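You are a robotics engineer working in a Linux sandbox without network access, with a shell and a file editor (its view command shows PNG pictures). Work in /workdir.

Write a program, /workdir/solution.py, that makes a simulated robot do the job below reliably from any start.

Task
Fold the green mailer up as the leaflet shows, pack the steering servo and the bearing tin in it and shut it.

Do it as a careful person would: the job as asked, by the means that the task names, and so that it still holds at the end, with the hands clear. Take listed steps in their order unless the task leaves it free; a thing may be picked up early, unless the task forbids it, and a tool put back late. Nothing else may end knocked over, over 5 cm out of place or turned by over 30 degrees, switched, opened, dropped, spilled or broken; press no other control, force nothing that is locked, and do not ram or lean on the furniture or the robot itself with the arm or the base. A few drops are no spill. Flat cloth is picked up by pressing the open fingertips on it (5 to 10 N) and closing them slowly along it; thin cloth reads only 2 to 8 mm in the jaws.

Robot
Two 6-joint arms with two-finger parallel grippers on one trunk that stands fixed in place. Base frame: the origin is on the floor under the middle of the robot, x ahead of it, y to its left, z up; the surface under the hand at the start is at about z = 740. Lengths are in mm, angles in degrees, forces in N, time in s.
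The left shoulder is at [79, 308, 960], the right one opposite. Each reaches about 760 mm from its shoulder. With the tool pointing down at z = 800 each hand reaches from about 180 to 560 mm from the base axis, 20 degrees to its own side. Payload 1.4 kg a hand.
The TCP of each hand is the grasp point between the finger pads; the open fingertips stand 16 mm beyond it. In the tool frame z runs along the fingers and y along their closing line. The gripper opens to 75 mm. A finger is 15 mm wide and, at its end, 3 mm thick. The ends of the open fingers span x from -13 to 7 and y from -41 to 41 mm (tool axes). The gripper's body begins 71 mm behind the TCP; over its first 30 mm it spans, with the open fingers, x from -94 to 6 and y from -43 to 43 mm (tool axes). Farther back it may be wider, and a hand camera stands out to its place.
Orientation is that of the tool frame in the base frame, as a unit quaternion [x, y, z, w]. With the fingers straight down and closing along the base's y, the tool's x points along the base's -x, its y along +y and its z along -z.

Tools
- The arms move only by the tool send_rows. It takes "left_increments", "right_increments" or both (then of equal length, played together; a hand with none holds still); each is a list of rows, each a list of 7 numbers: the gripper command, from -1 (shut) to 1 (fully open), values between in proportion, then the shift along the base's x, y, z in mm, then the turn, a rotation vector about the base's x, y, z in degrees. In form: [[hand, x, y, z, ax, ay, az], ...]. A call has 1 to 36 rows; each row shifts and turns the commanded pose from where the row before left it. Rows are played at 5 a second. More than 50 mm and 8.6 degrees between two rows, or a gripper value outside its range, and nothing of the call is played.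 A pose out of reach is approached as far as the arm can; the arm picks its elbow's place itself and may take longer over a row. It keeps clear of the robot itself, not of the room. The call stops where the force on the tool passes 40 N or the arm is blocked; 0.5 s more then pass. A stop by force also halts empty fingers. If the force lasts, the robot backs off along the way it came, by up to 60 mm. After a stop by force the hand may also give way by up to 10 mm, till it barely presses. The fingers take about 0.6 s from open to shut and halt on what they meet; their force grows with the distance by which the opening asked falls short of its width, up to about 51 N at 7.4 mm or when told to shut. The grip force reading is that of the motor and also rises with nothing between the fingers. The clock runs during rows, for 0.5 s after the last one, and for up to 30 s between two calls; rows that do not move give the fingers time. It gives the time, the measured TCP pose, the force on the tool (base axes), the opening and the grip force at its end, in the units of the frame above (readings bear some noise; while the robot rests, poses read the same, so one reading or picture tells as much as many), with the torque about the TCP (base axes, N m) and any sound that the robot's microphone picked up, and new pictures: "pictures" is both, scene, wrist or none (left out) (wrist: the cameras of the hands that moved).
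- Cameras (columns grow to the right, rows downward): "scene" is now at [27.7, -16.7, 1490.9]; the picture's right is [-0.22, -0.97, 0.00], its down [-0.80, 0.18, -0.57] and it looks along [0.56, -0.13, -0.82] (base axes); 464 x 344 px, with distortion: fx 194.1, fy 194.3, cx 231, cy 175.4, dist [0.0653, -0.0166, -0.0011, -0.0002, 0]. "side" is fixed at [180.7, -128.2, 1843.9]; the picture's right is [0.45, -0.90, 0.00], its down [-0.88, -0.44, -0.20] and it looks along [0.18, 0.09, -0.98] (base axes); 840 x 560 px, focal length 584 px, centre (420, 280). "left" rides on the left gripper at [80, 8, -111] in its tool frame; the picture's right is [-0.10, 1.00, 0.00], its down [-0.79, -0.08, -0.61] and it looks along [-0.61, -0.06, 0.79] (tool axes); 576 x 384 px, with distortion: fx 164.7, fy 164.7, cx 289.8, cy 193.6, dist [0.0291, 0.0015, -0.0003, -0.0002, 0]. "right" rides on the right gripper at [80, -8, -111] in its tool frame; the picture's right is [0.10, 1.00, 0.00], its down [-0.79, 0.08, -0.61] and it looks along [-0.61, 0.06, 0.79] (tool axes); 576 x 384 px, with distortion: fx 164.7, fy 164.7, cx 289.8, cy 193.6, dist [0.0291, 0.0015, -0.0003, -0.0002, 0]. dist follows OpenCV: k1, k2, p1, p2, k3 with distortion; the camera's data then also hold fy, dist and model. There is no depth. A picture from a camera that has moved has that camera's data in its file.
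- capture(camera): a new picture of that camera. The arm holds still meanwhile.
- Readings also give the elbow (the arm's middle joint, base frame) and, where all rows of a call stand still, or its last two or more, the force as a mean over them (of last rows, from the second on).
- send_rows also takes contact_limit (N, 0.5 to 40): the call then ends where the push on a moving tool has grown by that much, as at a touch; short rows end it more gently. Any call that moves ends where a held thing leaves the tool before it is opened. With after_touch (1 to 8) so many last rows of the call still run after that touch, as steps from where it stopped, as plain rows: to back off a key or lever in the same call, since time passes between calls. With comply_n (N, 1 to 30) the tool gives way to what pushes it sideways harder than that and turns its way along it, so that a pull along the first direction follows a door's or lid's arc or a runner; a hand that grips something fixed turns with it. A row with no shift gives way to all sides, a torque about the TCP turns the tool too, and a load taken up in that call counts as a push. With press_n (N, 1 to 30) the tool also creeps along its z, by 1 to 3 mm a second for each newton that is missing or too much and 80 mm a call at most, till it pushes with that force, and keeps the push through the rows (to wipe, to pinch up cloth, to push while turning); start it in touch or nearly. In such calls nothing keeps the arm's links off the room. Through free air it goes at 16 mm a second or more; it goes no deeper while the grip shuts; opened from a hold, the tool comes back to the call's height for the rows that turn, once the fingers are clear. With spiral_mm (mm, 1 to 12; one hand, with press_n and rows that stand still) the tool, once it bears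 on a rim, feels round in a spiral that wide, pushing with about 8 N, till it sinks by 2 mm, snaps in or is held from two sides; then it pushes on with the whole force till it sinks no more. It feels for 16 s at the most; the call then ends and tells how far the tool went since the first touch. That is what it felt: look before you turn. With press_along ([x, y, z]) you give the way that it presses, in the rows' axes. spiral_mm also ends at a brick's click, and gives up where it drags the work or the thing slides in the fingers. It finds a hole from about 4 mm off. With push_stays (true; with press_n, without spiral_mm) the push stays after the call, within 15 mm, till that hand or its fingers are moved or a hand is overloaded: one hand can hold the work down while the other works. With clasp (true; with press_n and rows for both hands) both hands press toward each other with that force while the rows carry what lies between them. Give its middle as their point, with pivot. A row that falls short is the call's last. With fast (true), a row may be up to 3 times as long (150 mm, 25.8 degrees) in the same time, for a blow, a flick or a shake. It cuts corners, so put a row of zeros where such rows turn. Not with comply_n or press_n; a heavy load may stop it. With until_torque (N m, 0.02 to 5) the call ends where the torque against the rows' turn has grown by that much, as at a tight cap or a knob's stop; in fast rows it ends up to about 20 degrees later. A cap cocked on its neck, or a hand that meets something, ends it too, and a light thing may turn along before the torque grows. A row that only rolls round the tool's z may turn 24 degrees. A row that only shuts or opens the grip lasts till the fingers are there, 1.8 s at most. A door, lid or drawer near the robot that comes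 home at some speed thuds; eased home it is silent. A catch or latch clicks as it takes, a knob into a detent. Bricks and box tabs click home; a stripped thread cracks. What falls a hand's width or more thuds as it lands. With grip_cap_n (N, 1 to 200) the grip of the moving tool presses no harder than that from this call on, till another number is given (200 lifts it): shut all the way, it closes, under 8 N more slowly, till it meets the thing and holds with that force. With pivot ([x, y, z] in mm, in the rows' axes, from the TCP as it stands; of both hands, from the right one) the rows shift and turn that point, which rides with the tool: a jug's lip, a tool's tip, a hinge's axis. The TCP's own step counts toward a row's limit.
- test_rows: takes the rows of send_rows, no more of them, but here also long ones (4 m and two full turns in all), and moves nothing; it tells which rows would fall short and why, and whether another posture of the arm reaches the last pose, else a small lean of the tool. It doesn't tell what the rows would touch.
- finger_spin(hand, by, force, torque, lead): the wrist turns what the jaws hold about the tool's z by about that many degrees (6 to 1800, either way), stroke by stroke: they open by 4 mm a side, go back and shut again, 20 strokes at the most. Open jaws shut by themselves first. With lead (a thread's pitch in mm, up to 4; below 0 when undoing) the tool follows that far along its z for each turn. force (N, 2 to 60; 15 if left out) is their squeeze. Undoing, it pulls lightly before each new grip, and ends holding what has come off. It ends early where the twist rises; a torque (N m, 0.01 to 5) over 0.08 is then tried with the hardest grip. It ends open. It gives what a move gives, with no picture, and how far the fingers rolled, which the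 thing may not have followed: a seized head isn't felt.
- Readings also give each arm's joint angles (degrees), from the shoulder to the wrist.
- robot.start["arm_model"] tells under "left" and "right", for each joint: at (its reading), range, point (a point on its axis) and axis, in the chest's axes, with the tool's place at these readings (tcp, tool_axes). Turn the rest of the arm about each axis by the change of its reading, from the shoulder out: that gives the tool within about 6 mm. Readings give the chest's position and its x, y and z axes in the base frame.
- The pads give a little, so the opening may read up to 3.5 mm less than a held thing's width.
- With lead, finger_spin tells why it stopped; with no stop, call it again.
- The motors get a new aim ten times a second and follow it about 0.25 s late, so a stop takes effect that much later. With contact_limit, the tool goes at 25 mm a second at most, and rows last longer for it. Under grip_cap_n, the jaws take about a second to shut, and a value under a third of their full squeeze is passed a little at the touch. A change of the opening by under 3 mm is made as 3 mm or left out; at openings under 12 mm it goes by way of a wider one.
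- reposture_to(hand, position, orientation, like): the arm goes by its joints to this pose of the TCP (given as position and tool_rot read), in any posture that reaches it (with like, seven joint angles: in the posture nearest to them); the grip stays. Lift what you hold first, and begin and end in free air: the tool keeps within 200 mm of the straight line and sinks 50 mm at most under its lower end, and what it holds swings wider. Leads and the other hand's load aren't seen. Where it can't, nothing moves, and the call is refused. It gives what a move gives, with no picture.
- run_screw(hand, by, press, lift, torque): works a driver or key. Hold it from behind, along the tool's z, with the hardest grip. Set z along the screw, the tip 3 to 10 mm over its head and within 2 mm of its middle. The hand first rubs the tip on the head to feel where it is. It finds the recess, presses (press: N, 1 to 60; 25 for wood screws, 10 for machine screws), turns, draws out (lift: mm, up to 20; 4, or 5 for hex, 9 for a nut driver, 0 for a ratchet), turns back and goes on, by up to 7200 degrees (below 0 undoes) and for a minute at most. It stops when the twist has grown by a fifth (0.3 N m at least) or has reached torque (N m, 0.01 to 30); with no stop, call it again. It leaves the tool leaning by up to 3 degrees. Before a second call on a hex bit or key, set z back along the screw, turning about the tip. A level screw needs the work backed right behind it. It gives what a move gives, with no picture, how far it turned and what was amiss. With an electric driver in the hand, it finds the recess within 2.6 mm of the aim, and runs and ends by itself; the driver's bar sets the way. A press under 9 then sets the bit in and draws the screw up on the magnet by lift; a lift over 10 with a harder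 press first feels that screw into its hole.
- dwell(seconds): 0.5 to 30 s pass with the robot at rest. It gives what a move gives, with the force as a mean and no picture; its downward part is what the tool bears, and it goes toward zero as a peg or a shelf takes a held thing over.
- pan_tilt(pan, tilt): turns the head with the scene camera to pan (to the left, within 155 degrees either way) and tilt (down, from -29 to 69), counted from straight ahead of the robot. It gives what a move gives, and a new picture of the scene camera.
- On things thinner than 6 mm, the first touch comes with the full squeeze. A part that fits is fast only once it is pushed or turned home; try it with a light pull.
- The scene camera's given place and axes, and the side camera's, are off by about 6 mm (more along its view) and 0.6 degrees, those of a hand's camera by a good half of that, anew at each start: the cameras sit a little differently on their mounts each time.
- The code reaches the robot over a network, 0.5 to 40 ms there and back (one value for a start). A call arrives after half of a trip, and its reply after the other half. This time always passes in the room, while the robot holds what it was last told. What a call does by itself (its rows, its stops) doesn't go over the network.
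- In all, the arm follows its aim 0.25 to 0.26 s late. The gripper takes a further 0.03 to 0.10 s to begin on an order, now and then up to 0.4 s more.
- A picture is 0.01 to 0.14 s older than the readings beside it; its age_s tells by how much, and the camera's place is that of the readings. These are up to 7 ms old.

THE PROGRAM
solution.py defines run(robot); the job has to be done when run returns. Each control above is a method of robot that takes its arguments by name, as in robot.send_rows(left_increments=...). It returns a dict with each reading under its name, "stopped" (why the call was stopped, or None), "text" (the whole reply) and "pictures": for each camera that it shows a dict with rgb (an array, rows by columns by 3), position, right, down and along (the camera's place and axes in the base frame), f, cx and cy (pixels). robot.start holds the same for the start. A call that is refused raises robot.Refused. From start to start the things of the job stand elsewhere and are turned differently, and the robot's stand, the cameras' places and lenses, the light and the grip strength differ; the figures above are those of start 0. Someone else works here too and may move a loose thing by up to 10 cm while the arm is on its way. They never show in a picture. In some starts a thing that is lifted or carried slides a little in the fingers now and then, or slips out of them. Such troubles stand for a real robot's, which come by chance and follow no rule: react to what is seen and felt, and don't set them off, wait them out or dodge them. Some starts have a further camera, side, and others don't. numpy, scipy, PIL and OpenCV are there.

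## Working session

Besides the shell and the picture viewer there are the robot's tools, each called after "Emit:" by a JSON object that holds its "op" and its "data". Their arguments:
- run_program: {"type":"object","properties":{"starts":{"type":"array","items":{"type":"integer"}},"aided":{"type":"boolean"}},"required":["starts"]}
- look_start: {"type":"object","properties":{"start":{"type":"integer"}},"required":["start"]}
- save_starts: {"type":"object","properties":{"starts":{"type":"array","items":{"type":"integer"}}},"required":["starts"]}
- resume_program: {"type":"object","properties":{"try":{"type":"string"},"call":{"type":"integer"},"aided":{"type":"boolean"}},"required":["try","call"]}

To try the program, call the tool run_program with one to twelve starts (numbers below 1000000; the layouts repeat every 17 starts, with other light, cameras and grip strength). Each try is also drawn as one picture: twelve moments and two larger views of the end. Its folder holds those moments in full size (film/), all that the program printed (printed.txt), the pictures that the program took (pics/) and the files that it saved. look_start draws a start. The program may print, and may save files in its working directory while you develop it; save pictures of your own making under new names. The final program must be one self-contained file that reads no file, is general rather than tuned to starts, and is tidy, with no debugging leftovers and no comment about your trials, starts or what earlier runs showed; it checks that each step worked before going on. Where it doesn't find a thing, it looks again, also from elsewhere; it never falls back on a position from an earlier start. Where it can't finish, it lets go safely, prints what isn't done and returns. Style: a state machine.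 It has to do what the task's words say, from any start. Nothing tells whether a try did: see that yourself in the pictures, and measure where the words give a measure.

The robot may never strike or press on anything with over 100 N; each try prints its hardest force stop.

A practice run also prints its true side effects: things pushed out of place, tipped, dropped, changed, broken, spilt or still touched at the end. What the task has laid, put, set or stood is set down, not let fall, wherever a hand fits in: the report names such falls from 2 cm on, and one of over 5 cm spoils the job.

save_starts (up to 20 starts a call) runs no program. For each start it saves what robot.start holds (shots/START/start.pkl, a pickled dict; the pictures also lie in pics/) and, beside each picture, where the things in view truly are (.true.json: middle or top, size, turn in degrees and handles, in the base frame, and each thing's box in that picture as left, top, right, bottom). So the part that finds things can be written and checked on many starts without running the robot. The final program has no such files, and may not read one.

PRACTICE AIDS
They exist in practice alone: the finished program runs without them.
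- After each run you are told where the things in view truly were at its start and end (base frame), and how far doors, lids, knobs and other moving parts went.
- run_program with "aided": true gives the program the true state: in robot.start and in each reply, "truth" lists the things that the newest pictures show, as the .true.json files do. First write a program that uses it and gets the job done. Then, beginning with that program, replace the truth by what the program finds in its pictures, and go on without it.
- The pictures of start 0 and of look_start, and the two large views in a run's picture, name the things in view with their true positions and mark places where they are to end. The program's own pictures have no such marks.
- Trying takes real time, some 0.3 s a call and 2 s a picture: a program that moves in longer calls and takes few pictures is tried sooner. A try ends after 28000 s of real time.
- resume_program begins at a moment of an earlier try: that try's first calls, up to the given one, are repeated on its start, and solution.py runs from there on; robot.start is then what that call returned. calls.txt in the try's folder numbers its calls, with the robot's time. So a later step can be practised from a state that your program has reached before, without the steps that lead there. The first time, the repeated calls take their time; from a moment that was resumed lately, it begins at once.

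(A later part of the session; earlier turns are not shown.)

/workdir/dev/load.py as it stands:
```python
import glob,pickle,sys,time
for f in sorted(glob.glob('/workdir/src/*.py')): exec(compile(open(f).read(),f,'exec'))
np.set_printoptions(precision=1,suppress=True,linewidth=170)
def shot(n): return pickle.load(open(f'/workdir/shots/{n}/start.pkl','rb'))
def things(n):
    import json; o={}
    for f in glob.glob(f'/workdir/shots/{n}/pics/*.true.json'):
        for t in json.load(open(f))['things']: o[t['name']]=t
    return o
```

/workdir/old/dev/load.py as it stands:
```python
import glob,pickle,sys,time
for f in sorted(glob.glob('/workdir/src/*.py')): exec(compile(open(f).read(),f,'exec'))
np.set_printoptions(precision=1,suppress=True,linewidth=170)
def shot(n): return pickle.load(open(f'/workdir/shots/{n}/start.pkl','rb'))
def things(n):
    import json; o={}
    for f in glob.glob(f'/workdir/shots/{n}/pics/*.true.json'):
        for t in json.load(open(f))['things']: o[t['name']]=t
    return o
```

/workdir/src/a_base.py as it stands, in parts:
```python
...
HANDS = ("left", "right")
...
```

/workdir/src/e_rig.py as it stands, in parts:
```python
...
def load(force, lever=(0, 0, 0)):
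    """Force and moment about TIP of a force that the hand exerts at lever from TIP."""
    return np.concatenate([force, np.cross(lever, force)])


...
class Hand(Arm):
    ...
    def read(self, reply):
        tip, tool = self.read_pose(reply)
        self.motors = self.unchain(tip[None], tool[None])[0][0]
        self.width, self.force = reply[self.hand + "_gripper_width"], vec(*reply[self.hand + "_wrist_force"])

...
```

Emit:
{"op": "run_program", "data": {"starts": [1,2,4,6,7,10,14,16], "aided": true}}

```text
start 1: the program ran to its end; ended at 1112 s after 542 calls; force stops 0; side effects: none; picture: runs/065_start1/film.png
truly, at the start (base frame, mm): green mailer middle [347.0, -81.0, 741.0], turned -75.0 degrees; steering servo middle [400.0, 230.0, 750.0], turned -81.0 degrees; green mailer inside top [351.0, -80.0, 743.0], turned -75.0 degrees; bearing tin middle [402.0, -412.0, 748.0], turned -112.0 degrees; green mailer left wall top middle [309.0, 68.0, 741.0], turned to 0.0 degrees (shut 90.0, open 0.0); green mailer left inner wall middle [301.0, 99.0, 741.0], turned to 0.0 degrees (shut 90.0, open 0.0); green mailer left outer wall middle [317.0, 36.0, 741.0], turned to -0.0 degrees (shut 90.0, open 0.0); green mailer left front ear middle [240.0, 6.0, 741.0], turned to -0.0 degrees (shut 90.0, open 0.0); green mailer left back ear middle [399.0, 47.0, 741.0], turned to 0.0 degrees (shut 90.0, open 0.0); green mailer front wall middle [267.0, -102.0, 741.0], turned to 0.0 degrees (shut 90.0, open 0.0); green mailer back wall middle [428.0, -60.0, 741.0], turned to -0.0 degrees (shut 90.0, open 0.0); green mailer left lid wing middle [482.0, 59.0, 741.0], turned to 0.0 degrees (shut 90.0, open 0.0); green mailer lid middle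 [507.0, -39.0, 741.0], turned to -0.0 degrees (shut 90.0, open 0.0); green mailer right front ear middle [296.0, -209.0, 741.0], turned to -0.0 degrees (shut 90.0, open 0.0); green mailer right outer wall middle [377.0, -197.0, 741.0], turned to -0.0 degrees (shut 90.0, open 0.0); green mailer right back ear middle [455.0, -168.0, 741.0], turned to 0.0 degrees (shut 90.0, open 0.0)
truly, at the end (base frame, mm): green mailer middle [400.0, -2.0, 741.0], turned -90.0 degrees; steering servo middle [407.0, 461.0, 750.0], turned 0.0 degrees; green mailer inside top [404.0, -2.0, 743.0], turned -90.0 degrees; bearing tin middle [402.0, -412.0, 748.0], turned -112.0 degrees; green mailer left inner wall middle [401.0, 133.0, 798.0], turned to 31.0 degrees (shut 90.0, open 0.0); green mailer left wall top middle [401.0, 144.0, 768.0], turned to 59.6 degrees (shut 90.0, open 0.0); green mailer right lid wing middle [447.0, -103.0, 853.0], turned to 1.1 degrees (shut 90.0, open 0.0); green mailer left lid wing middle [448.0, 99.0, 853.0], turned to 2.4 degrees (shut 90.0, open 0.0); green mailer right wall top middle [399.0, -90.0, 801.0], turned to 80.6 degrees (shut 90.0, open 0.0); green mailer left outer wall middle [401.0, 116.0, 753.0], turned to 23.0 degrees (shut 90.0, open 0.0); green mailer right front ear middle [369.0, -89.0, 770.0], turned to 89.5 degrees (shut 90.0, open 0.0); green mailer left front ear middle [370.0, 87.0, 770.0], turned to 86.2 degrees (shut 90.0, open 0.0); green mailer right outer wall middle [399.0, -93.0, 771.0], turned to 89.6 degrees (shut 90.0, open 0.0); green mailer right inner wall middle [399.0, -86.0, 773.0], turned to 98.7 degrees (shut 90.0, open 0.0); green mailer right back ear middle [430.0, -90.0, 770.0], turned to 89.5 degrees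 (shut 90.0, open 0.0); green mailer left back ear middle [431.0, 88.0, 770.0], turned to 83.8 degrees (shut 90.0, open 0.0)
truly, parts that move: green mailer left wall top turns from 90 (shut) to 0 (open) degrees: 0 at the start, -2.7 to 108.2 on the way, 59.6 at the end; green mailer left inner wall turns from 90 (shut) to 0 (open) degrees: 0 at the start, -0.7 to 109 on the way, 31 at the end; green mailer left outer wall turns from 90 (shut) to 0 (open) degrees: -0 at the start, -0.1 to 90.5 on the way, 23 at the end; green mailer left front ear turns from 90 (shut) to 0 (open) degrees: -0 at the start, -19 to 144.7 on the way, 86.2 at the end; green mailer left back ear turns from 90 (shut) to 0 (open) degrees: 0 at the start, -2.7 to 140.7 on the way, 83.8 at the end; green mailer front wall turns from 90 (shut) to 0 (open) degrees: 0 at the start, 0 to 143.2 on the way, 89.7 at the end; green mailer back wall turns from 90 (shut) to 0 (open) degrees: -0 at the start, -0 to 90.2 on the way, 90.2 at the end; green mailer left lid wing turns from 90 (shut) to 0 (open) degrees: 0 at the start, 0 to 3.5 on the way, 2.4 at the end
542 END ('give_up', 'make_side')

start 2: the program ran to its end; ended at 277 s after 155 calls; force stops 0; side effects: none; picture: runs/065_start2/film.png
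truly, at the start (base frame, mm): green mailer middle [443.0, 142.0, 741.0], turned -102.0 degrees; steering servo middle [431.0, 402.0, 750.0], turned -120.0 degrees; green mailer inside top [447.0, 141.0, 743.0], turned -102.0 degrees; bearing tin middle [463.0, -229.0, 748.0], turned -66.0 degrees; green mailer right front ear middle [340.0, 50.0, 741.0], turned to -0.0 degrees (shut 90.0, open 0.0); green mailer right inner wall middle [405.0, -40.0, 741.0], turned to 0.0 degrees (shut 90.0, open 0.0); green mailer right wall top middle [411.0, -8.0, 741.0], turned to 0.0 degrees (shut 90.0, open 0.0); green mailer left front ear middle [385.0, 268.0, 741.0], turned to -0.0 degrees (shut 90.0, open 0.0); green mailer right outer wall middle [418.0, 24.0, 741.0], turned to -0.0 degrees (shut 90.0, open 0.0); green mailer front wall middle [361.0, 159.0, 741.0], turned to 0.0 degrees (shut 90.0, open 0.0); green mailer left outer wall middle [467.0, 260.0, 741.0], turned to -0.0 degrees (shut 90.0, open 0.0); green mailer left wall top middle [474.0, 292.0, 741.0], turned to 0.0 degrees (shut 90.0, open 0.0); green mailer left inner wall middle [481.0, 324.0, 741.0], turned to 0.0 degrees (shut 90.0, open 0.0); green mailer right back ear middle [500.0, 16.0, 741.0], turned to 0.0 degrees (shut 90.0, open 0.0); green mailer left back ear middle [546.0, 234.0, 741.0], turned to 0.0 degrees (shut 90.0, open 0.0); green mailer back wall middle [525.0, 125.0, 741.0], turned to -0.0 degrees (shut 90.0, open 0.0)
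truly, at the end (base frame, mm): green mailer middle [360.0, 7.0, 741.0], turned -115.0 degrees; steering servo middle [403.0, 454.0, 750.0], turned -179.0 degrees; green mailer inside top [364.0, 6.0, 743.0], turned -115.0 degrees; bearing tin middle [396.0, -462.0, 748.0], turned -81.0 degrees; green mailer right inner wall middle [283.0, -162.0, 742.0], turned to 0.1 degrees (shut 90.0, open 0.0); green mailer right wall top middle [296.0, -132.0, 742.0], turned to -0.1 degrees (shut 90.0, open 0.0); green mailer left front ear middle [332.0, 142.0, 742.0], turned to 0.1 degrees (shut 90.0, open 0.0); green mailer left inner wall middle [438.0, 176.0, 742.0], turned to 0.0 degrees (shut 90.0, open 0.0); green mailer right outer wall middle [310.0, -102.0, 742.0], turned to 0.0 degrees (shut 90.0, open 0.0); green mailer right back ear middle [389.0, -128.0, 742.0], turned to 0.1 degrees (shut 90.0, open 0.0); green mailer left wall top middle [424.0, 147.0, 742.0], turned to 0.0 degrees (shut 90.0, open 0.0); green mailer right lid wing middle [469.0, -154.0, 742.0], turned to 0.1 degrees (shut 90.0, open 0.0); green mailer left outer wall middle [411.0, 117.0, 742.0], turned to 0.0 degrees (shut 90.0, open 0.0); green mailer right front ear middle [239.0, -60.0, 742.0], turned to 0.1 degrees (shut 90.0, open 0.0)
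truly, parts that move: green mailer right front ear turns from 90 (shut) to 0 (open) degrees: -0 at the start, -0 to 0.1 on the way, 0.1 at the end; green mailer right inner wall turns from 90 (shut) to 0 (open) degrees: 0 at the start, 0 to 0.2 on the way, 0.1 at the end; green mailer right wall top turns from 90 (shut) to 0 (open) degrees: 0 at the start, -0.2 to 0 on the way, -0.1 at the end; green mailer left front ear turns from 90 (shut) to 0 (open) degrees: -0 at the start, -0 to 0.1 on the way, 0.1 at the end; green mailer right outer wall turns from 90 (shut) to 0 (open) degrees: -0 at the start, -0 to 0.3 on the way, 0 at the end; green mailer front wall turns from 90 (shut) to 0 (open) degrees: 0 at the start, 0 to 0.1 on the way, 0.1 at the end; green mailer left outer wall turns from 90 (shut) to 0 (open) degrees: -0 at the start, -0 to -0 on the way, 0 at the end; green mailer left wall top turns from 90 (shut) to 0 (open) degrees: 0 at the start, 0 to 0 on the way, 0 at the end
155 END inspect

start 4: the program ran to its end; ended at 973 s after 457 calls; force stops 0; side effects: none; picture: runs/065_start4/film.png
truly, at the start (base frame, mm): green mailer middle [408.0, -49.0, 741.0], turned -134.0 degrees; steering servo middle [515.0, 274.0, 750.0], turned -80.0 degrees; green mailer inside top [411.0, -52.0, 743.0], turned -134.0 degrees; bearing tin middle [532.0, -377.0, 748.0], turned -70.0 degrees; green mailer front wall middle [349.0, 9.0, 741.0], turned to 0.0 degrees (shut 90.0, open 0.0); green mailer left front ear middle [427.0, 88.0, 741.0], turned to -0.0 degrees (shut 90.0, open 0.0); green mailer right outer wall middle [325.0, -135.0, 741.0], turned to -0.0 degrees (shut 90.0, open 0.0); green mailer right wall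 top middle [302.0, -159.0, 741.0], turned to -0.0 degrees (shut 90.0, open 0.0); green mailer right inner wall middle [279.0, -182.0, 741.0], turned to 0.0 degrees (shut 90.0, open 0.0); green mailer right front ear middle [272.0, -72.0, 741.0], turned to -0.0 degrees (shut 90.0, open 0.0); green mailer right back ear middle [390.0, -186.0, 741.0], turned to 0.0 degrees (shut 90.0, open 0.0); green mailer left outer wall middle [492.0, 37.0, 741.0], turned to -0.0 degrees (shut 90.0, open 0.0); green mailer left wall top middle [515.0, 61.0, 741.0], turned to 0.0 degrees (shut 90.0, open 0.0); green mailer back wall middle [469.0, -107.0, 741.0], turned to -0.0 degrees (shut 90.0, open 0.0); green mailer left inner wall middle [538.0, 84.0, 741.0], turned to 0.0 degrees (shut 90.0, open 0.0); green mailer right lid wing middle [457.0, -237.0, 741.0], turned to 0.0 degrees (shut 90.0, open 0.0)
truly, at the end (base frame, mm): green mailer middle [410.0, 4.0, 741.0], turned -85.0 degrees; steering servo middle [403.0, 463.0, 750.0], turned 3.0 degrees; green mailer inside top [414.0, 5.0, 743.0], turned -85.0 degrees; bearing tin middle [406.0, -458.0, 748.0], turned -85.0 degrees; green mailer left inner wall middle [393.0, 189.0, 742.0], turned to -0.0 degrees (shut 90.0, open 0.0); green mailer left wall top middle [396.0, 157.0, 742.0], turned to -0.1 degrees (shut 90.0, open 0.0); green mailer right inner wall middle [421.0, -123.0, 797.0], turned to 47.9 degrees (shut 90.0, open 0.0); green mailer right wall top middle [423.0, -140.0, 771.0], turned to 52.1 degrees (shut 90.0, open 0.0); green mailer left lid wing middle [466.0, 111.0, 853.0], turned to 1.4 degrees (shut 90.0, open 0.0); green mailer left outer wall middle [399.0, 124.0, 742.0], turned to 0.3 degrees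 (shut 90.0, open 0.0); green mailer left front ear middle [369.0, 89.0, 772.0], turned to 87.9 degrees (shut 90.0, open 0.0); green mailer right front ear middle [385.0, -87.0, 772.0], turned to 86.2 degrees (shut 90.0, open 0.0); green mailer right outer wall middle [420.0, -113.0, 754.0], turned to 25.8 degrees (shut 90.0, open 0.0); green mailer right lid wing middle [485.0, -90.0, 853.0], turned to 1.3 degrees (shut 90.0, open 0.0); green mailer left back ear middle [436.0, 98.0, 773.0], turned to 81.9 degrees (shut 90.0, open 0.0)
truly, parts that move: green mailer front wall turns from 90 (shut) to 0 (open) degrees: 0 at the start, 0 to 145 on the way, 85.1 at the end; green mailer left front ear turns from 90 (shut) to 0 (open) degrees: -0 at the start, -23.9 to 147.9 on the way, 87.9 at the end; green mailer right outer wall turns from 90 (shut) to 0 (open) degrees: -0 at the start, -7.5 to 90.4 on the way, 25.8 at the end; green mailer right wall top turns from 90 (shut) to 0 (open) degrees: -0 at the start, -1.2 to 90.2 on the way, 52.1 at the end; green mailer right inner wall turns from 90 (shut) to 0 (open) degrees: 0 at the start, -0.4 to 112.2 on the way, 47.9 at the end; green mailer right front ear turns from 90 (shut) to 0 (open) degrees: -0 at the start, -23.9 to 144.8 on the way, 86.2 at the end; green mailer right back ear turns from 90 (shut) to 0 (open) degrees: 0 at the start, -11.7 to 138.4 on the way, 82.3 at the end; green mailer left outer wall turns from 90 (shut) to 0 (open) degrees: -0 at the start, -0 to 1 on the way, 0.3 at the end
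457 END ('give_up', 'make_side')

start 6: the program ran to its end; ended at 1187 s after 559 calls; force stops 0; side effects: none; picture: runs/065_start6/film.png
truly, at the start (base frame, mm): green mailer middle [451.0, -69.0, 741.0], turned -84.0 degrees; steering servo middle [493.0, 266.0, 750.0], turned -95.0 degrees; green mailer inside top [455.0, -68.0, 743.0], turned -84.0 degrees; bearing tin middle [521.0, -368.0, 748.0], turned -95.0 degrees; green mailer right inner wall middle [471.0, -253.0, 741.0], turned to 0.0 degrees (shut 90.0, open 0.0); green mailer right front ear middle [381.0, -188.0, 741.0], turned to -0.0 degrees (shut 90.0, open 0.0); green mailer right wall top middle [468.0, -221.0, 741.0], turned to 0.0 degrees (shut 90.0, open 0.0); green mailer left inner wall middle [432.0, 116.0, 741.0], turned to 0.0 degrees (shut 90.0, open 0.0); green mailer right outer wall middle [464.0, -189.0, 741.0], turned to -0.0 degrees (shut 90.0, open 0.0)
truly, at the end (base frame, mm): green mailer middle [391.0, 10.0, 741.0], turned -92.0 degrees; steering servo middle [401.0, 45.0, 753.0], turned 0.0 degrees; green mailer inside top [395.0, 10.0, 743.0], turned -92.0 degrees; bearing tin middle [392.0, -19.0, 751.0], turned -143.0 degrees; green mailer left wall top middle [394.0, 98.0, 801.0], turned to 81.3 degrees (shut 90.0, open 0.0); green mailer left front ear middle [364.0, 99.0, 770.0], turned to 89.5 degrees (shut 90.0, open 0.0); green mailer left outer wall middle [394.0, 101.0, 771.0], turned to 89.6 degrees (shut 90.0, open 0.0); green mailer right wall top middle [387.0, -78.0, 801.0], turned to 79.1 degrees (shut 90.0, open 0.0); green mailer left inner wall middle [394.0, 94.0, 773.0], turned to 97.9 degrees (shut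 90.0, open 0.0); green mailer left lid wing middle [395.0, 90.0, 777.0], turned to 89.0 degrees (shut 90.0, open 0.0); green mailer right front ear middle [357.0, -76.0, 770.0], turned to 89.5 degrees (shut 90.0, open 0.0); green mailer right outer wall middle [387.0, -81.0, 771.0], turned to 89.6 degrees (shut 90.0, open 0.0); green mailer left back ear middle [424.0, 96.0, 769.0], turned to 89.5 degrees (shut 90.0, open 0.0); green mailer right inner wall middle [388.0, -74.0, 773.0], turned to 100.0 degrees (shut 90.0, open 0.0); green mailer right lid wing middle [389.0, -70.0, 777.0], turned to 89.0 degrees (shut 90.0, open 0.0)
truly, parts that move: green mailer right inner wall turns from 90 (shut) to 0 (open) degrees: 0 at the start, 0 to 111.5 on the way, 100 at the end; green mailer right front ear turns from 90 (shut) to 0 (open) degrees: -0 at the start, -17.9 to 144.3 on the way, 89.5 at the end; green mailer right wall top turns from 90 (shut) to 0 (open) degrees: 0 at the start, -0.1 to 88.3 on the way, 79.1 at the end; green mailer left inner wall turns from 90 (shut) to 0 (open) degrees: 0 at the start, -0.1 to 108.7 on the way, 97.9 at the end; green mailer right outer wall turns from 90 (shut) to 0 (open) degrees: -0 at the start, -0 to 90.4 on the way, 89.6 at the end; green mailer front wall turns from 90 (shut) to 0 (open) degrees: 0 at the start, 0 to 142.8 on the way, 89.2 at the end; green mailer back wall turns from 90 (shut) to 0 (open) degrees: -0 at the start, -0.2 to 91.3 on the way, 91.2 at the end; green mailer right back ear turns from 90 (shut) to 0 (open) degrees: 0 at the start, -11.2 to 137 on the way, 89.5 at the end
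559 END done

start 7: the program ran to its end; ended at 955 s after 436 calls; force stops 0; side effects: none; picture: runs/065_start7/film.png
truly, at the start (base frame, mm): green mailer middle [460.0, 140.0, 741.0], turned -36.0 degrees; steering servo middle [474.0, 420.0, 750.0], turned -112.0 degrees; green mailer inside top [463.0, 143.0, 743.0], turned -36.0 degrees; bearing tin middle [490.0, -228.0, 748.0], turned -78.0 degrees; green mailer front wall middle [412.0, 72.0, 741.0], turned to 0.0 degrees (shut 90.0, open 0.0); green mailer left front ear middle [322.0, 138.0, 741.0], turned to -0.0 degrees (shut 90.0, open 0.0); green mailer right front ear middle [503.0, 8.0, 741.0], turned to -0.0 degrees (shut 90.0, open 0.0); green mailer left lid wing middle [475.0, 333.0, 741.0], turned to 0.0 degrees (shut 90.0, open 0.0); green mailer left outer wall middle [362.0, 210.0, 741.0], turned to -0.0 degrees (shut 90.0, open 0.0); green mailer left inner wall middle [309.0, 248.0, 741.0], turned to 0.0 degrees (shut 90.0, open 0.0); green mailer left wall top middle [336.0, 229.0, 741.0], turned to 0.0 degrees (shut 90.0, open 0.0); green mailer left back ear middle [418.0, 271.0, 741.0], turned to 0.0 degrees (shut 90.0, open 0.0); green mailer right outer wall middle [558.0, 69.0, 741.0], turned to -0.0 degrees (shut 90.0, open 0.0); green mailer right wall top middle [585.0, 50.0, 741.0], turned to 0.0 degrees (shut 90.0, open 0.0); green mailer right inner wall middle [611.0, 31.0, 741.0], turned to 0.0 degrees (shut 90.0, open 0.0)
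truly, at the end (base frame, mm): green mailer middle [394.0, -4.0, 741.0], turned -91.0 degrees; steering servo middle [401.0, 22.0, 753.0], turned -180.0 degrees; green mailer inside top [398.0, -4.0, 743.0], turned -91.0 degrees; bearing tin middle [402.0, -457.0, 748.0], turned -94.0 degrees; green mailer right lid wing middle [423.0, -86.0, 852.0], turned to 85.2 degrees (shut 90.0, open 0.0); green mailer right wall top middle [393.0, -92.0, 801.0], turned to 80.3 degrees (shut 90.0, open 0.0); green mailer right outer wall middle [393.0, -95.0, 771.0], turned to 89.6 degrees (shut 90.0, open 0.0); green mailer right front ear middle [363.0, -92.0, 770.0], turned to 89.5 degrees (shut 90.0, open 0.0); green mailer right inner wall middle [393.0, -88.0, 773.0], turned to 98.9 degrees (shut 90.0, open 0.0); green mailer right back ear middle [424.0, -92.0, 770.0], turned to 89.5 degrees (shut 90.0, open 0.0); green mailer left lid wing middle [424.0, 76.0, 852.0], turned to 86.3 degrees (shut 90.0, open 0.0); green mailer left wall top middle [395.0, 83.0, 801.0], turned to 80.5 degrees (shut 90.0, open 0.0); green mailer left front ear middle [365.0, 84.0, 770.0], turned to 89.5 degrees (shut 90.0, open 0.0); green mailer left outer wall middle [395.0, 87.0, 771.0], turned to 89.6 degrees (shut 90.0, open 0.0); green mailer left inner wall middle [395.0, 80.0, 773.0], turned to 98.7 degrees (shut 90.0, open 0.0); green mailer tuck flap middle [441.0, -5.0, 931.0], turned to -1.4 degrees (shut 90.0, open 0.0)
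truly, parts that move: green mailer front wall turns from 90 (shut) to 0 (open) degrees: 0 at the start, 0 to 143 on the way, 89.5 at the end; green mailer left front ear turns from 90 (shut) to 0 (open) degrees: -0 at the start, -18.4 to 146.1 on the way, 89.5 at the end; green mailer right front ear turns from 90 (shut) to 0 (open) degrees: -0 at the start, -18.4 to 140 on the way, 89.5 at the end; green mailer left lid wing turns from 90 (shut) to 0 (open) degrees: 0 at the start, 0 to 144.7 on the way, 86.3 at the end; green mailer left outer wall turns from 90 (shut) to 0 (open) degrees: -0 at the start, -7.1 to 90.4 on the way, 89.6 at the end; green mailer left inner wall turns from 90 (shut) to 0 (open) degrees: 0 at the start, -0.5 to 109.7 on the way, 98.7 at the end; green mailer left wall top turns from 90 (shut) to 0 (open) degrees: 0 at the start, -1.3 to 98.4 on the way, 80.5 at the end; green mailer left back ear turns from 90 (shut) to 0 (open) degrees: 0 at the start, -12.6 to 143 on the way, 89.5 at the end
436 END ('give_up', 'pack')

start 10: the program ran to its end; ended at 1082 s after 504 calls; force stops 0; side effects: none; picture: runs/065_start10/film.png
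truly, at the start (base frame, mm): green mailer middle [473.0, -131.0, 741.0], turned -64.0 degrees; steering servo middle [536.0, 174.0, 750.0], turned -95.0 degrees; green mailer inside top [477.0, -129.0, 743.0], turned -64.0 degrees; bearing tin middle [562.0, -459.0, 748.0], turned -107.0 degrees; green mailer front wall middle [399.0, -168.0, 741.0], turned to 0.0 degrees (shut 90.0, open 0.0); green mailer right front ear middle [449.0, -267.0, 741.0], turned to -0.0 degrees (shut 90.0, open 0.0); green mailer left front ear middle [351.0, -67.0, 741.0], turned to -0.0 degrees (shut 90.0, open 0.0); green mailer right outer wall middle [527.0, -239.0, 741.0], turned to -0.0 degrees (shut 90.0, open 0.0); green mailer right wall top middle [541.0, -268.0, 741.0], turned to 0.0 degrees (shut 90.0, open 0.0); green mailer left outer wall middle [420.0, -23.0, 741.0], turned to -0.0 degrees (shut 90.0, open 0.0); green mailer right inner wall middle [555.0, -297.0, 741.0], turned to 0.0 degrees (shut 90.0, open 0.0); green mailer left wall top middle [406.0, 7.0, 741.0], turned to 0.0 degrees (shut 90.0, open 0.0); green mailer back wall middle [548.0, -94.0, 741.0], turned to -0.0 degrees (shut 90.0, open 0.0); green mailer right back ear middle [596.0, -194.0, 741.0], turned to 0.0 degrees (shut 90.0, open 0.0); green mailer left inner wall middle [391.0, 36.0, 741.0], turned to 0.0 degrees (shut 90.0, open 0.0); green mailer left back ear middle [498.0, 5.0, 741.0], turned to 0.0 degrees (shut 90.0, open 0.0)
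truly, at the end (base frame, mm): green mailer middle [405.0, -2.0, 741.0], turned -93.0 degrees; steering servo middle [418.0, 27.0, 753.0], turned 6.0 degrees; green mailer inside top [409.0, -2.0, 743.0], turned -93.0 degrees; bearing tin middle [407.0, -31.0, 751.0], turned -125.0 degrees; green mailer left wall top middle [410.0, 85.0, 801.0], turned to 81.9 degrees (shut 90.0, open 0.0); green mailer left front ear middle [379.0, 87.0, 770.0], turned to 89.5 degrees (shut 90.0, open 0.0); green mailer right wall top middle [401.0, -90.0, 801.0], turned to 80.4 degrees (shut 90.0, open 0.0); green mailer left outer wall middle [410.0, 89.0, 771.0], turned to 89.6 degrees (shut 90.0, open 0.0); green mailer right outer wall middle [401.0, -93.0, 771.0], turned to 89.6 degrees (shut 90.0, open 0.0); green mailer left inner wall middle [410.0, 82.0, 772.0], turned to 97.3 degrees (shut 90.0, open 0.0); green mailer left lid wing middle [410.0, 78.0, 777.0], turned to 89.0 degrees (shut 90.0, open 0.0); green mailer right inner wall middle [401.0, -86.0, 773.0], turned to 98.8 degrees (shut 90.0, open 0.0); green mailer right lid wing middle [402.0, -82.0, 777.0], turned to 89.0 degrees (shut 90.0, open 0.0); green mailer right back ear middle [431.0, -91.0, 769.0], turned to 89.5 degrees (shut 90.0, open 0.0); green mailer left back ear middle [440.0, 84.0, 769.0], turned to 89.5 degrees (shut 90.0, open 0.0)
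truly, parts that move: green mailer front wall turns from 90 (shut) to 0 (open) degrees: 0 at the start, 0 to 142 on the way, 89.2 at the end; green mailer right front ear turns from 90 (shut) to 0 (open) degrees: -0 at the start, -14.8 to 139.6 on the way, 89.5 at the end; green mailer left front ear turns from 90 (shut) to 0 (open) degrees: -0 at the start, -14.8 to 143.6 on the way, 89.5 at the end; green mailer right outer wall turns from 90 (shut) to 0 (open) degrees: -0 at the start, -0.1 to 90.4 on the way, 89.6 at the end; green mailer right wall top turns from 90 (shut) to 0 (open) degrees: 0 at the start, 0 to 91.7 on the way, 80.4 at the end; green mailer left outer wall turns from 90 (shut) to 0 (open) degrees: -0 at the start, -5.5 to 90.4 on the way, 89.6 at the end; green mailer right inner wall turns from 90 (shut) to 0 (open) degrees: 0 at the start, 0 to 111.3 on the way, 98.8 at the end; green mailer left wall top turns from 90 (shut) to 0 (open) degrees: 0 at the start, -1.5 to 98.4 on the way, 81.9 at the end
504 END done

start 14: the program ran to its end; ended at 921 s after 454 calls; force stops 0; side effects: none; picture: runs/065_start14/film.png
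truly, at the start (base frame, mm): green mailer middle [299.0, -6.0, 741.0], turned -118.0 degrees; steering servo middle [337.0, 376.0, 750.0], turned -106.0 degrees; green mailer inside top [302.0, -7.0, 743.0], turned -118.0 degrees; bearing tin middle [358.0, -277.0, 748.0], turned -97.0 degrees; green mailer right back ear middle [320.0, -142.0, 741.0], turned to 0.0 degrees (shut 90.0, open 0.0); green mailer right outer wall middle [243.0, -112.0, 741.0], turned to -0.0 degrees (shut 90.0, open 0.0); green mailer right wall top middle [227.0, -141.0, 741.0], turned to 0.0 degrees (shut 90.0, open 0.0); green mailer back wall middle [373.0, -44.0, 741.0], turned to -0.0 degrees (shut 90.0, open 0.0); green mailer right lid wing middle [399.0, -172.0, 741.0], turned to 0.0 degrees (shut 90.0, open 0.0); green mailer right inner wall middle [212.0, -170.0, 741.0], turned to 0.0 degrees (shut 90.0, open 0.0); green mailer left front ear middle [278.0, 131.0, 741.0], turned to -0.0 degrees (shut 90.0, open 0.0); green mailer lid middle [445.0, -82.0, 741.0], turned to -0.0 degrees (shut 90.0, open 0.0); green mailer right front ear middle [174.0, -66.0, 741.0], turned to -0.0 degrees (shut 90.0, open 0.0); green mailer left wall top middle [370.0, 130.0, 741.0], turned to 0.0 degrees (shut 90.0, open 0.0); green mailer left outer wall middle [355.0, 101.0, 741.0], turned to -0.0 degrees (shut 90.0, open 0.0); green mailer left inner wall middle [385.0, 159.0, 741.0], turned to 0.0 degrees (shut 90.0, open 0.0)
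truly, at the end (base frame, mm): green mailer middle [393.0, 8.0, 741.0], turned -89.0 degrees; steering servo middle [408.0, 453.0, 750.0], turned 180.0 degrees; green mailer inside top [397.0, 8.0, 743.0], turned -89.0 degrees; bearing tin middle [403.0, -463.0, 748.0], turned -142.0 degrees; green mailer left inner wall middle [390.0, 194.0, 742.0], turned to -0.0 degrees (shut 90.0, open 0.0); green mailer left wall top middle [391.0, 161.0, 742.0], turned to -0.0 degrees (shut 90.0, open 0.0); green mailer left front ear middle [359.0, 97.0, 772.0], turned to 84.5 degrees (shut 90.0, open 0.0); green mailer left lid wing middle [459.0, 110.0, 853.0], turned to 1.0 degrees (shut 90.0, open 0.0); green mailer left outer wall middle [391.0, 129.0, 742.0], turned to 0.1 degrees (shut 90.0, open 0.0); orange phase lead middle [603.0, -409.0, 750.0]; green mailer right wall top middle [395.0, -80.0, 801.0], turned to 77.4 degrees (shut 90.0, open 0.0); blue phase lead middle [604.0, 467.0, 750.0]; green mailer right front ear middle [361.0, -80.0, 772.0], turned to 89.4 degrees (shut 90.0, open 0.0); green mailer right lid wing middle [462.0, -92.0, 853.0], turned to 1.2 degrees (shut 90.0, open 0.0); green mailer left back ear middle [426.0, 98.0, 772.0], turned to 85.3 degrees (shut 90.0, open 0.0); green mailer right outer wall middle [395.0, -83.0, 771.0], turned to 89.6 degrees (shut 90.0, open 0.0)
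truly, parts that move: green mailer right back ear turns from 90 (shut) to 0 (open) degrees: 0 at the start, -9.9 to 138.4 on the way, 89.4 at the end; green mailer right outer wall turns from 90 (shut) to 0 (open) degrees: -0 at the start, -0.2 to 90.4 on the way, 89.6 at the end; green mailer right wall top turns from 90 (shut) to 0 (open) degrees: 0 at the start, -2.6 to 83.7 on the way, 77.4 at the end; green mailer back wall turns from 90 (shut) to 0 (open) degrees: -0 at the start, -0 to 90.5 on the way, 82.8 at the end; green mailer right lid wing turns from 90 (shut) to 0 (open) degrees: 0 at the start, 0 to 2.4 on the way, 1.2 at the end; green mailer right inner wall turns from 90 (shut) to 0 (open) degrees: 0 at the start, -0.8 to 111.9 on the way, 101.7 at the end; green mailer left front ear turns from 90 (shut) to 0 (open) degrees: -0 at the start, -23.2 to 142.3 on the way, 84.5 at the end; green mailer lid turns from 90 (shut) to 0 (open) degrees: -0 at the start, -0.1 to 13 on the way, 0.2 at the end
454 END ('give_up', 'make_side')

start 16: the program ran to its end; ended at 996 s after 493 calls; force stops 0; side effects: none; picture: runs/065_start16/film.png
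truly, at the start (base frame, mm): green mailer middle [246.0, -22.0, 741.0], turned -122.0 degrees; steering servo middle [349.0, 315.0, 750.0], turned -114.0 degrees; green mailer inside top [249.0, -24.0, 743.0], turned -122.0 degrees; bearing tin middle [337.0, -327.0, 748.0], turned -58.0 degrees; green mailer right lid wing middle [332.0, -196.0, 741.0], turned to 0.0 degrees (shut 90.0, open 0.0); green mailer left inner wall middle [345.0, 135.0, 741.0], turned to 0.0 degrees (shut 90.0, open 0.0); green mailer lid middle [386.0, -110.0, 741.0], turned to -0.0 degrees (shut 90.0, open 0.0); green mailer left wall top middle [328.0, 108.0, 741.0], turned to 0.0 degrees (shut 90.0, open 0.0); green mailer tuck flap middle [452.0, -152.0, 741.0], turned to -0.0 degrees (shut 90.0, open 0.0); green mailer right back ear middle [256.0, -160.0, 741.0], turned to 0.0 degrees (shut 90.0, open 0.0); green mailer left outer wall middle [310.0, 80.0, 741.0], turned to -0.0 degrees (shut 90.0, open 0.0); green mailer back wall middle [317.0, -67.0, 741.0], turned to -0.0 degrees (shut 90.0, open 0.0); green mailer left front ear middle [236.0, 116.0, 741.0], turned to -0.0 degrees (shut 90.0, open 0.0); green mailer left back ear middle [375.0, 28.0, 741.0], turned to 0.0 degrees (shut 90.0, open 0.0); green mailer left lid wing middle [440.0, -25.0, 741.0], turned to 0.0 degrees (shut 90.0, open 0.0); green mailer right outer wall middle [182.0, -124.0, 741.0], turned to -0.0 degrees (shut 90.0, open 0.0)
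truly, at the end (base frame, mm): green mailer middle [414.0, 2.0, 741.0], turned -87.0 degrees; steering servo middle [416.0, 461.0, 750.0], turned -177.0 degrees; green mailer inside top [418.0, 2.0, 743.0], turned -87.0 degrees; bearing tin middle [409.0, -453.0, 748.0], turned -119.0 degrees; green mailer left inner wall middle [402.0, 187.0, 742.0], turned to -0.1 degrees (shut 90.0, open 0.0); green mailer left wall top middle [404.0, 155.0, 742.0], turned to -0.1 degrees (shut 90.0, open 0.0); green mailer right wall top middle [423.0, -146.0, 763.0], turned to 51.2 degrees (shut 90.0, open 0.0); green mailer right inner wall middle [422.0, -128.0, 787.0], turned to 63.2 degrees (shut 90.0, open 0.0); orange phase lead middle [603.0, -459.0, 750.0]; green mailer left front ear middle [375.0, 89.0, 772.0], turned to 84.9 degrees (shut 90.0, open 0.0); green mailer left outer wall middle [406.0, 122.0, 742.0], turned to 0.3 degrees (shut 90.0, open 0.0); green mailer left lid wing middle [474.0, 107.0, 853.0], turned to 0.9 degrees (shut 90.0, open 0.0); blue phase lead middle [604.0, 417.0, 750.0]; green mailer right front ear middle [386.0, -90.0, 772.0], turned to 83.8 degrees (shut 90.0, open 0.0); green mailer right outer wall middle [421.0, -117.0, 751.0], turned to 17.9 degrees (shut 90.0, open 0.0); yellow phase lead middle [603.0, 507.0, 750.0]
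truly, parts that move: green mailer right lid wing turns from 90 (shut) to 0 (open) degrees: 0 at the start, 0 to 2.6 on the way, 1.4 at the end; green mailer left inner wall turns from 90 (shut) to 0 (open) degrees: 0 at the start, -0.1 to 0 on the way, -0.1 at the end; green mailer lid turns from 90 (shut) to 0 (open) degrees: -0 at the start, -0 to 16.6 on the way, 4.9 at the end; green mailer left wall top turns from 90 (shut) to 0 (open) degrees: 0 at the start, -0.1 to 0 on the way, -0.1 at the end; green mailer tuck flap turns from 90 (shut) to 0 (open) degrees: -0 at the start, -0 to 2.9 on the way, 0.8 at the end; green mailer right back ear turns from 90 (shut) to 0 (open) degrees: 0 at the start, -12.1 to 141.5 on the way, 84.3 at the end; green mailer left outer wall turns from 90 (shut) to 0 (open) degrees: -0 at the start, -0 to 1.2 on the way, 0.3 at the end; green mailer back wall turns from 90 (shut) to 0 (open) degrees: -0 at the start, -0.1 to 91.1 on the way, 81.2 at the end
493 END ('give_up', 'make_side')
```

```bash
cd /workdir; python3 dev/sum.py 65
```

```text
start1 0:learn T190-660 46:clearS 62:slide 74:spin 91:spin 112:slide 123:spin 142:cfront 158:ffront 175:cback 192:raise_back 211:shift [tuck=1(-8) e(-0,0)] 229:fback [lid=18(-11) e(-1,0)] 244:shift 258:fearsR 281:fearsL 312:sideR 352:sideL [tL=70(+11) iL=109(-9) e(-1,1)] 391:shift [tL=53(+28) iL=64(+36) e(-1,0)] 408:sideL [tL=53(+28) iL=64(+36) e(-2,-3) TILT4] [tL=60(+21) iL=31(+64) e(-1,-0)] 441:sideL [tL=60(+21) iL=31(+53) e(-4,1) TILT2] [tL=60(+21) iL=31(-23) e(-1,1)] 473:shift [tL=60(+22) iL=31(-23) e(-2,1)] 493:sideL [tL=59(+22) iL=31(-25) e(-2,-0) TILT3] [tL=60(+21) iL=31(-24) e(-1,0)] 523:shift [tL=60(+21) iL=31(-24) e(-2,1)] 540:sideL 
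   !!542 Gave up at the step make_side. Not done: folding the box, packing the steering se
   542:END ('give_up', 'make_side')
start2 0:learn [s 600 0.50] T205-720 36:clearS 52:clearB 67:slide 78:slide 90:spin 111:spin 
   !!117 spin: the right hand can't reach [580.  75. 750.]
   117:recover 
   !!119 recover: stopped in row 18 (right hand): the arm was blocked; the commanded pose 
   119:recover 126:spin 
   !!135 spin: the right hand can't reach [581.  74. 750.]
   135:recover 
   !!137 recover: stopped in row 18 (right hand): the arm was blocked; the commanded pose 
   137:recover 144:spin 
   !!152 spin: the right hand can't reach [583.  71. 750.]
   152:recover 155:END inspect
start4 0:learn T255-750 44:clearS 61:clearB 77:slide 89:spin 112:cfront 128:ffront 150:ffront 171:cback 188:raise_back 209:shift [tuck=1(+8) e(-1,-1)] 229:fback [lid=16(-11) e(-1,-1)] 248:shift 261:fearsR 287:fearsL 311:sideR [tR=49(+29) iR=66(-55) beR=82(-55) e(-2,-1)] 354:fearsR [tR=49(+29) iR=66(-37) e(-2,-2)] 376:sideR [tR=49(+29) iR=66(-43) e(-1,-1)] 
   !!388 make_side: the right hand can't reach [ 504. -185.  852.]
   388:recover [tR=49(+35) iR=66(-43) e(-2,-1)] 395:sideR [tR=49(+35) iR=66(-50) e(-0,-1)] [tR=52(+29) iR=48(-28) e(-1,-1)] 426:sideR [tR=52(+29) iR=48(-33) e(-1,-1)] [tR=52(+29) iR=48(-28) e(-3,-0)] 455:sideR 
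   !!457 Gave up at the step make_side. Not done: folding the box, packing the steering se
   457:END ('give_up', 'make_side')
start6 0:learn T260-760 40:clearS 68:clearB 86:slide 97:spin 114:slide 125:spin 146:spin 164:cfront 180:ffront 200:cback 217:raise_back 241:shift [tuck=1(+24) e(0,1)] 258:fback [lid=19(-11) e(-1,1)] 277:shift 291:fearsR 319:fearsL 346:sideR 388:sideL 423:fwingR 443:fwingL 464:packS 488:packB 508:ctuck 526:shut 559:END done
start7 0:learn T250-775 36:clearB 53:slide 64:spin 85:cfront 99:ffront 117:cback 135:raise_back 158:shift 172:fback [lid=17(-11) e(-2,-0)] 188:shift 202:fearsR 228:fearsL 251:sideR 293:sideL 330:fwingR 347:fwingL 366:packS 392:packB 
   !!394 pack: stopped in row 3 (right hand): the arm was blocked (forearm on something ou
   394:recover 401:packB 
   !!403 pack: stopped in row 3 (right hand): the arm was blocked; the commanded pose is n
   403:recover 410:packB 
   !!412 pack: stopped in row 3 (right hand): the arm was blocked; the commanded pose is n
   412:recover 419:packB 
   !!421 pack: stopped in row 3 (right hand): the arm was blocked; the commanded pose is n
   421:recover 428:packB 
   !!430 letting go: stopped in row 9 (right hand): the arm was blocked (forearm on someth
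   
   !!432 letting go: stopped in row 7 (right hand): the arm was blocked; the commanded pos
   
   !!434 letting go: stopped in row 7 (right hand): the arm was blocked; the commanded pos
   
   !!436 letting go: stopped in row 7 (right hand): the arm was blocked (forearm on someth
   
   !!436 Gave up at the step pack. Not done: packing the bearing tin, shutting the lid.
   436:END ('give_up', 'pack')
start10 0:learn T295-810 36:clearS 51:slide 63:slide 74:spin 98:cfront 114:ffront 134:cback 151:raise_back 174:shift 191:fback [lid=15(-11) e(1,0)] 210:shift 226:fearsR 258:fearsL 284:sideR 327:sideL 367:fwingR 384:fwingL 401:packS 424:packB 455:ctuck 472:shut 504:END done
start14 0:learn T185-570 46:clearS 62:clearB 80:spin 102:slide 115:cfront 131:ffront 153:cback 172:raise_back 199:shift 212:fback [lid=12(-11) e(0,-1)] 231:shift 247:fearsR 273:fearsL 301:sideR 342:sideR 372:sideR 405:shift 423:sideR 452:sideR 
   !!454 Gave up at the step make_side. Not done: folding the box, packing the steering se
   454:END ('give_up', 'make_side')
start16 0:learn T180-580 46:clearS 61:clearB 79:slide 91:slide 103:spin 124:slide 137:spin 158:cfront 174:ffront 195:cback 210:raise_back 234:shift 254:fback [lid=16(-11) e(-1,1)] 269:shift 283:fearsR 310:fearsL 336:sideR [tR=51(+30) iR=65(+13) e(1,0)] 378:sideR [tR=51(+30) e(0,-1)] [tR=51(+30) iR=63(-28) e(-1,0)] 410:shift [tR=51(+30) iR=63(-28) e(-1,1)] 427:sideR [tR=51(+30) iR=63(-31) e(-0,-0)] [tR=51(+30) iR=63(-28) e(-1,0)] 460:sideR [tR=51(+30) iR=63(-35) e(-0,-1)] [tR=51(+30) iR=63(-28) beR=84(+16) e(-1,0)] 491:sideR 
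   !!493 Gave up at the step make_side. Not done: folding the box, packing the steering se
   493:END ('give_up', 'make_side')
```

```bash
cd /workdir && exec 2>&1; grep -A3 fold_back runs/065_start{1,6,10}/log.txt -h | cut -c1-150; for s in 1 4 14 16; do echo == $s; grep -A5 -m2 make_side runs/065_start$s/log.txt | cut -c1-170; done; python3 dev/reobs.py 65.6 277
```

```text
229 fold_back
     (352,3) -90 e(-1,0) 0.5  back=84(+0) lid=18(-11)
244 shift 
     (401,-1) -90 e(-1,0) 0.2  back=80(+0) lid=7(+0)
--
258 fold_back
     (350,8) -89 e(-1,1) -0.2  back=84(+0) lid=19(-11)
277 shift 
     (399,0) -90 e(-1,0) 0.1  lid=7(-0)
--
191 fold_back
     (351,-0) -90 e(1,0) -0.0  back=84(+1) lid=15(-11)
210 shift 
     (398,-2) -90 e(1,1) -0.2  back=81(+1) lid=4(-0)
== 1
312 make_side right
     (403,-1) -89 e(-1,2) 0.7  front=85(+2) oR=21(+2)
    345 heard click, click
     (402,-2) -89 e(-1,0) 0.7  front=88(+2) back=88(+1) oR=90(+0) tR=81(+0) iR=98(+0) feR=90(+0) beR=90(+0)
352 make_side left
     (399,-1) -90 e(-2,0) 0.6  oL=21(-0)
     (409,-15) -93 e(-1,1) 0.6  oL=90(+1) tL=70(+11) iL=109(-9) feL=90(+0) beL=90(-5)
391 shift 
     (398,-2) -91 e(-1,0) 0.7  oL=51(+0) tL=53(+28) iL=64(+36) feL=86(+4) beL=85(-3)
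408 make_side left
== 4
311 make_side right
     (403,2) -88 e(1,0) -0.3  front=85(+2) oR=20(+1)
     (403,1) -87 e(-2,-1) 0.2  back=84(+0) oR=52(-1) tR=49(+29) iR=66(-55) beR=82(-55)
354 fold_ears right 
     (404,0) -87 e(-2,-2) 0.2  tR=49(+29) iR=66(-37)
376 make_side right
     (406,2) -86 e(-1,-1) -0.4  tR=49(+29) iR=66(-43)
  !! 388 make_side: the right hand can't reach [ 504. -185.  852.]
388 recover
     (400,-3) -91 e(-2,-1) 0.1  back=92(-7) tR=49(+35) iR=66(-43)
395 make_side right
== 14
301 make_side right
     (407,4) -89 e(2,-0) 0.1  front=84(+3) oR=20(+0)
     (407,3) -88 e(1,-2) -0.5  back=83(-0) oR=90(+1) tR=78(+3) iR=101(-2) feR=89(-5) beR=89(-6)
342 make_side right
     (412,4) -87 e(1,-3) -0.5 
     (412,4) -87 e(1,-2) -0.1 
372 make_side right
     (417,5) -85 e(1,-3) -0.6 
     (417,6) -85 e(0,-2) -0.2 
== 16
336 make_side right
     (400,1) -89 e(1,1) 0.2  front=85(+3) oR=20(+0)
     (400,-0) -88 e(1,0) 0.6  back=84(-1) oR=52(+0) tR=51(+30) iR=65(+13)
378 make_side right
     (404,1) -87 e(0,-1) -0.1  tR=51(+30) iR=65(+7)
     (408,5) -85 e(-1,0) 0.1  oR=24(+0) tR=51(+30) iR=63(-28)
410 shift 
     (399,-4) -91 e(-1,1) -0.0  back=79(-1) tR=51(+30) iR=63(-28)
427 make_side right
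277 observe 0.9s share 0.987 [-0.5  0.8  0. ] -0.2 score-truth 12195 lid=19(-11)
```

View /workdir/tmp/a.png

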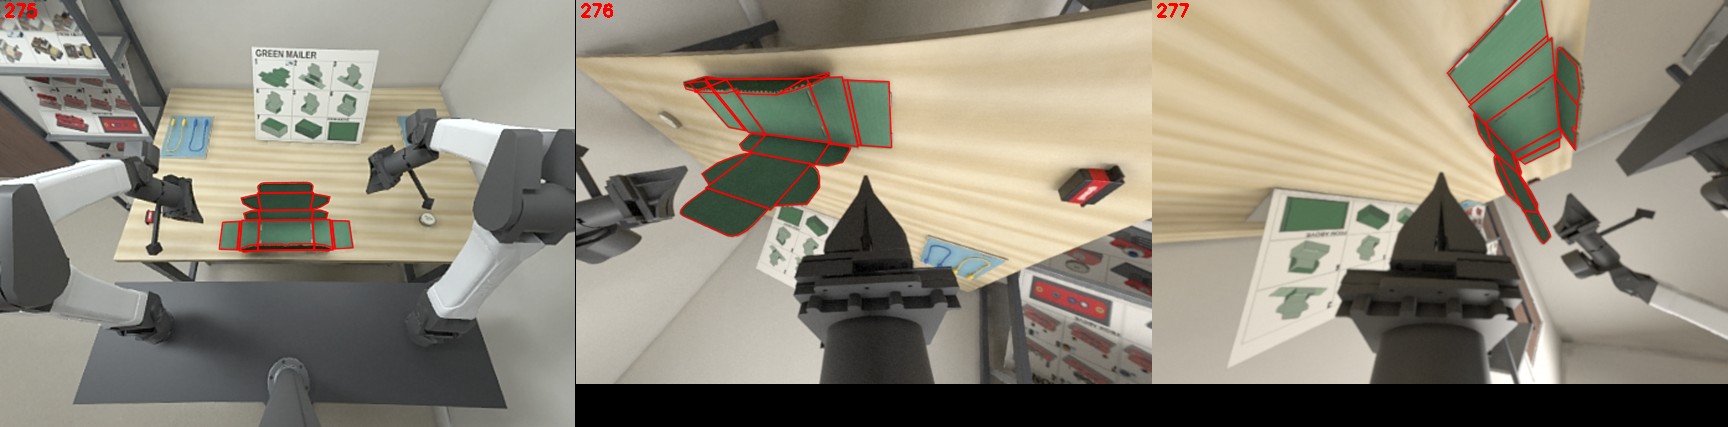

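```bash
cd /workdir && exec 2>&1; cat > tmp/t4.py <<'E'
exec(open('/workdir/dev/ob.py').read())
def tr(l,k):
    for t in l['r'].get('truth') or []:
        if t['name']=='green mailer '+k: return '%.0f'%t['now']
    return '-'
for a in sys.argv[1:]:
  for d in sorted(glob.glob('/workdir/runs/%03d_*'%int(a))):
    L=pickle.load(open(d+'/log.pkl','rb')); seen=set(); i=0
    while i<len(L):
        if 'click_side' in L[i]['at']:
            j=i
            while j<len(L) and 'click_side' in L[j]['at']: j+=1
            h=max(HANDS,key=lambda h:abs(L[j-1]['r'][h+'_position'][1]-L[i]['r'][h+'_position'][1]))
            if h not in seen:
                seen.add(h); print(d[-12:].strip('s/'),h[0],L[i]['n'],'pre:',' '.join('/'.join(tr(l,k) for k in (h+' outer wall',h+' wall top',h+' inner wall','back wall','front wall')) for l in L[i-2:i]),'|',' '.join('w%.0f,%s/%s/%s%s'%(l['r'][h+'_gripper_width'],tr(l,h+' wall top'),tr(l,h+' inner wall'),tr(l,'back wall'),'*'*l['r'].get('heard','').count('click')) for l in L[i:j-2]))
            i=j
        i+=1
E
python3 tmp/t4.py 62 65
```

```text
062_start0 r 356 pre: 90/87/27/83/85 90/91/56/84/84 | w8,69/112/84 w9,80/100/85**
062_start0 l 393 pre: 90/99/14/-/88 90/99/47/-/88 | w8,72/108/- w9,80/100/-**
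062_start3 r 340 pre: 90/88/24/84/84 90/92/52/84/84 | w8,70/110/84 w9,73/107/84 w9,82/99/87**
062_start3 l 382 pre: 90/99/14/-/88 90/99/48/-/88 | w8,69/111/- w9,74/107/- w9,81/99/-**
062_start5 r 344 pre: 90/88/24/84/85 90/92/53/84/85 | w8,69/112/85 w9,80/100/87**
062_start5 l 384 pre: 90/99/14/-/88 90/99/48/88/88 | w8,71/109/- w9,80/100/-**
065_start1 r 343 pre: 90/86/27/83/85 90/91/55/84/85 | w8,68/112/84 w9,75/106/84 w9,81/99/88**
065_start1 l 379 pre: 90/99/11/-/88 90/99/54/-/88 | w9,70/109/- w10,70/109/- w10,70/109/- w10,70/109/- w10,70/109/- w10,70/109/-
065_start10 r 318 pre: 90/87/26/83/85 90/92/54/84/85 | w8,69/111/84 w9,77/104/84 w9,81/100/87**
065_start10 l 358 pre: 88/98/13/88/88 89/98/48/88/88 | w8,71/109/87 w9,78/103/87 w10,82/99/88**
065_start14 r 330 pre: 90/72/43/82/84 90/84/65/83/84 | w8,68/112/83 w9,69/111/83 w10,78/102/83 w10,78/102/83 w10,79/102/83 w10,79/102/83
065_start16 r 366 pre: 90/90/22/84/85 90/94/49/85/85 | w8,69/111/85 w8,69/111/85 w8,69/111/85 w8,69/111/85 w8,69/111/85 w8,69/111/85
065_start4 r 342 pre: 90/84/30/83/85 90/90/57/84/85 | w9,68/112/84 w9,68/112/84 w9,68/112/84 w9,68/112/84 w9,68/112/84 w9,68/112/84
065_start6 r 379 pre: 90/78/35/82/85 90/88/58/84/85 | w8,68/112/84 w9,79/101/84 w10,80/100/88**
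065_start6 l 414 pre: 88/99/14/-/87 89/98/48/-/87 | w8,72/109/- w9,78/102/- w10,81/100/-**
065_start7 r 285 pre: 90/89/23/84/85 90/93/51/84/85 | w8,70/110/85 w9,80/100/85**
065_start7 l 322 pre: 89/98/15/-/88 89/98/48/-/88 | w8,70/110/- w9,80/100/-**
```

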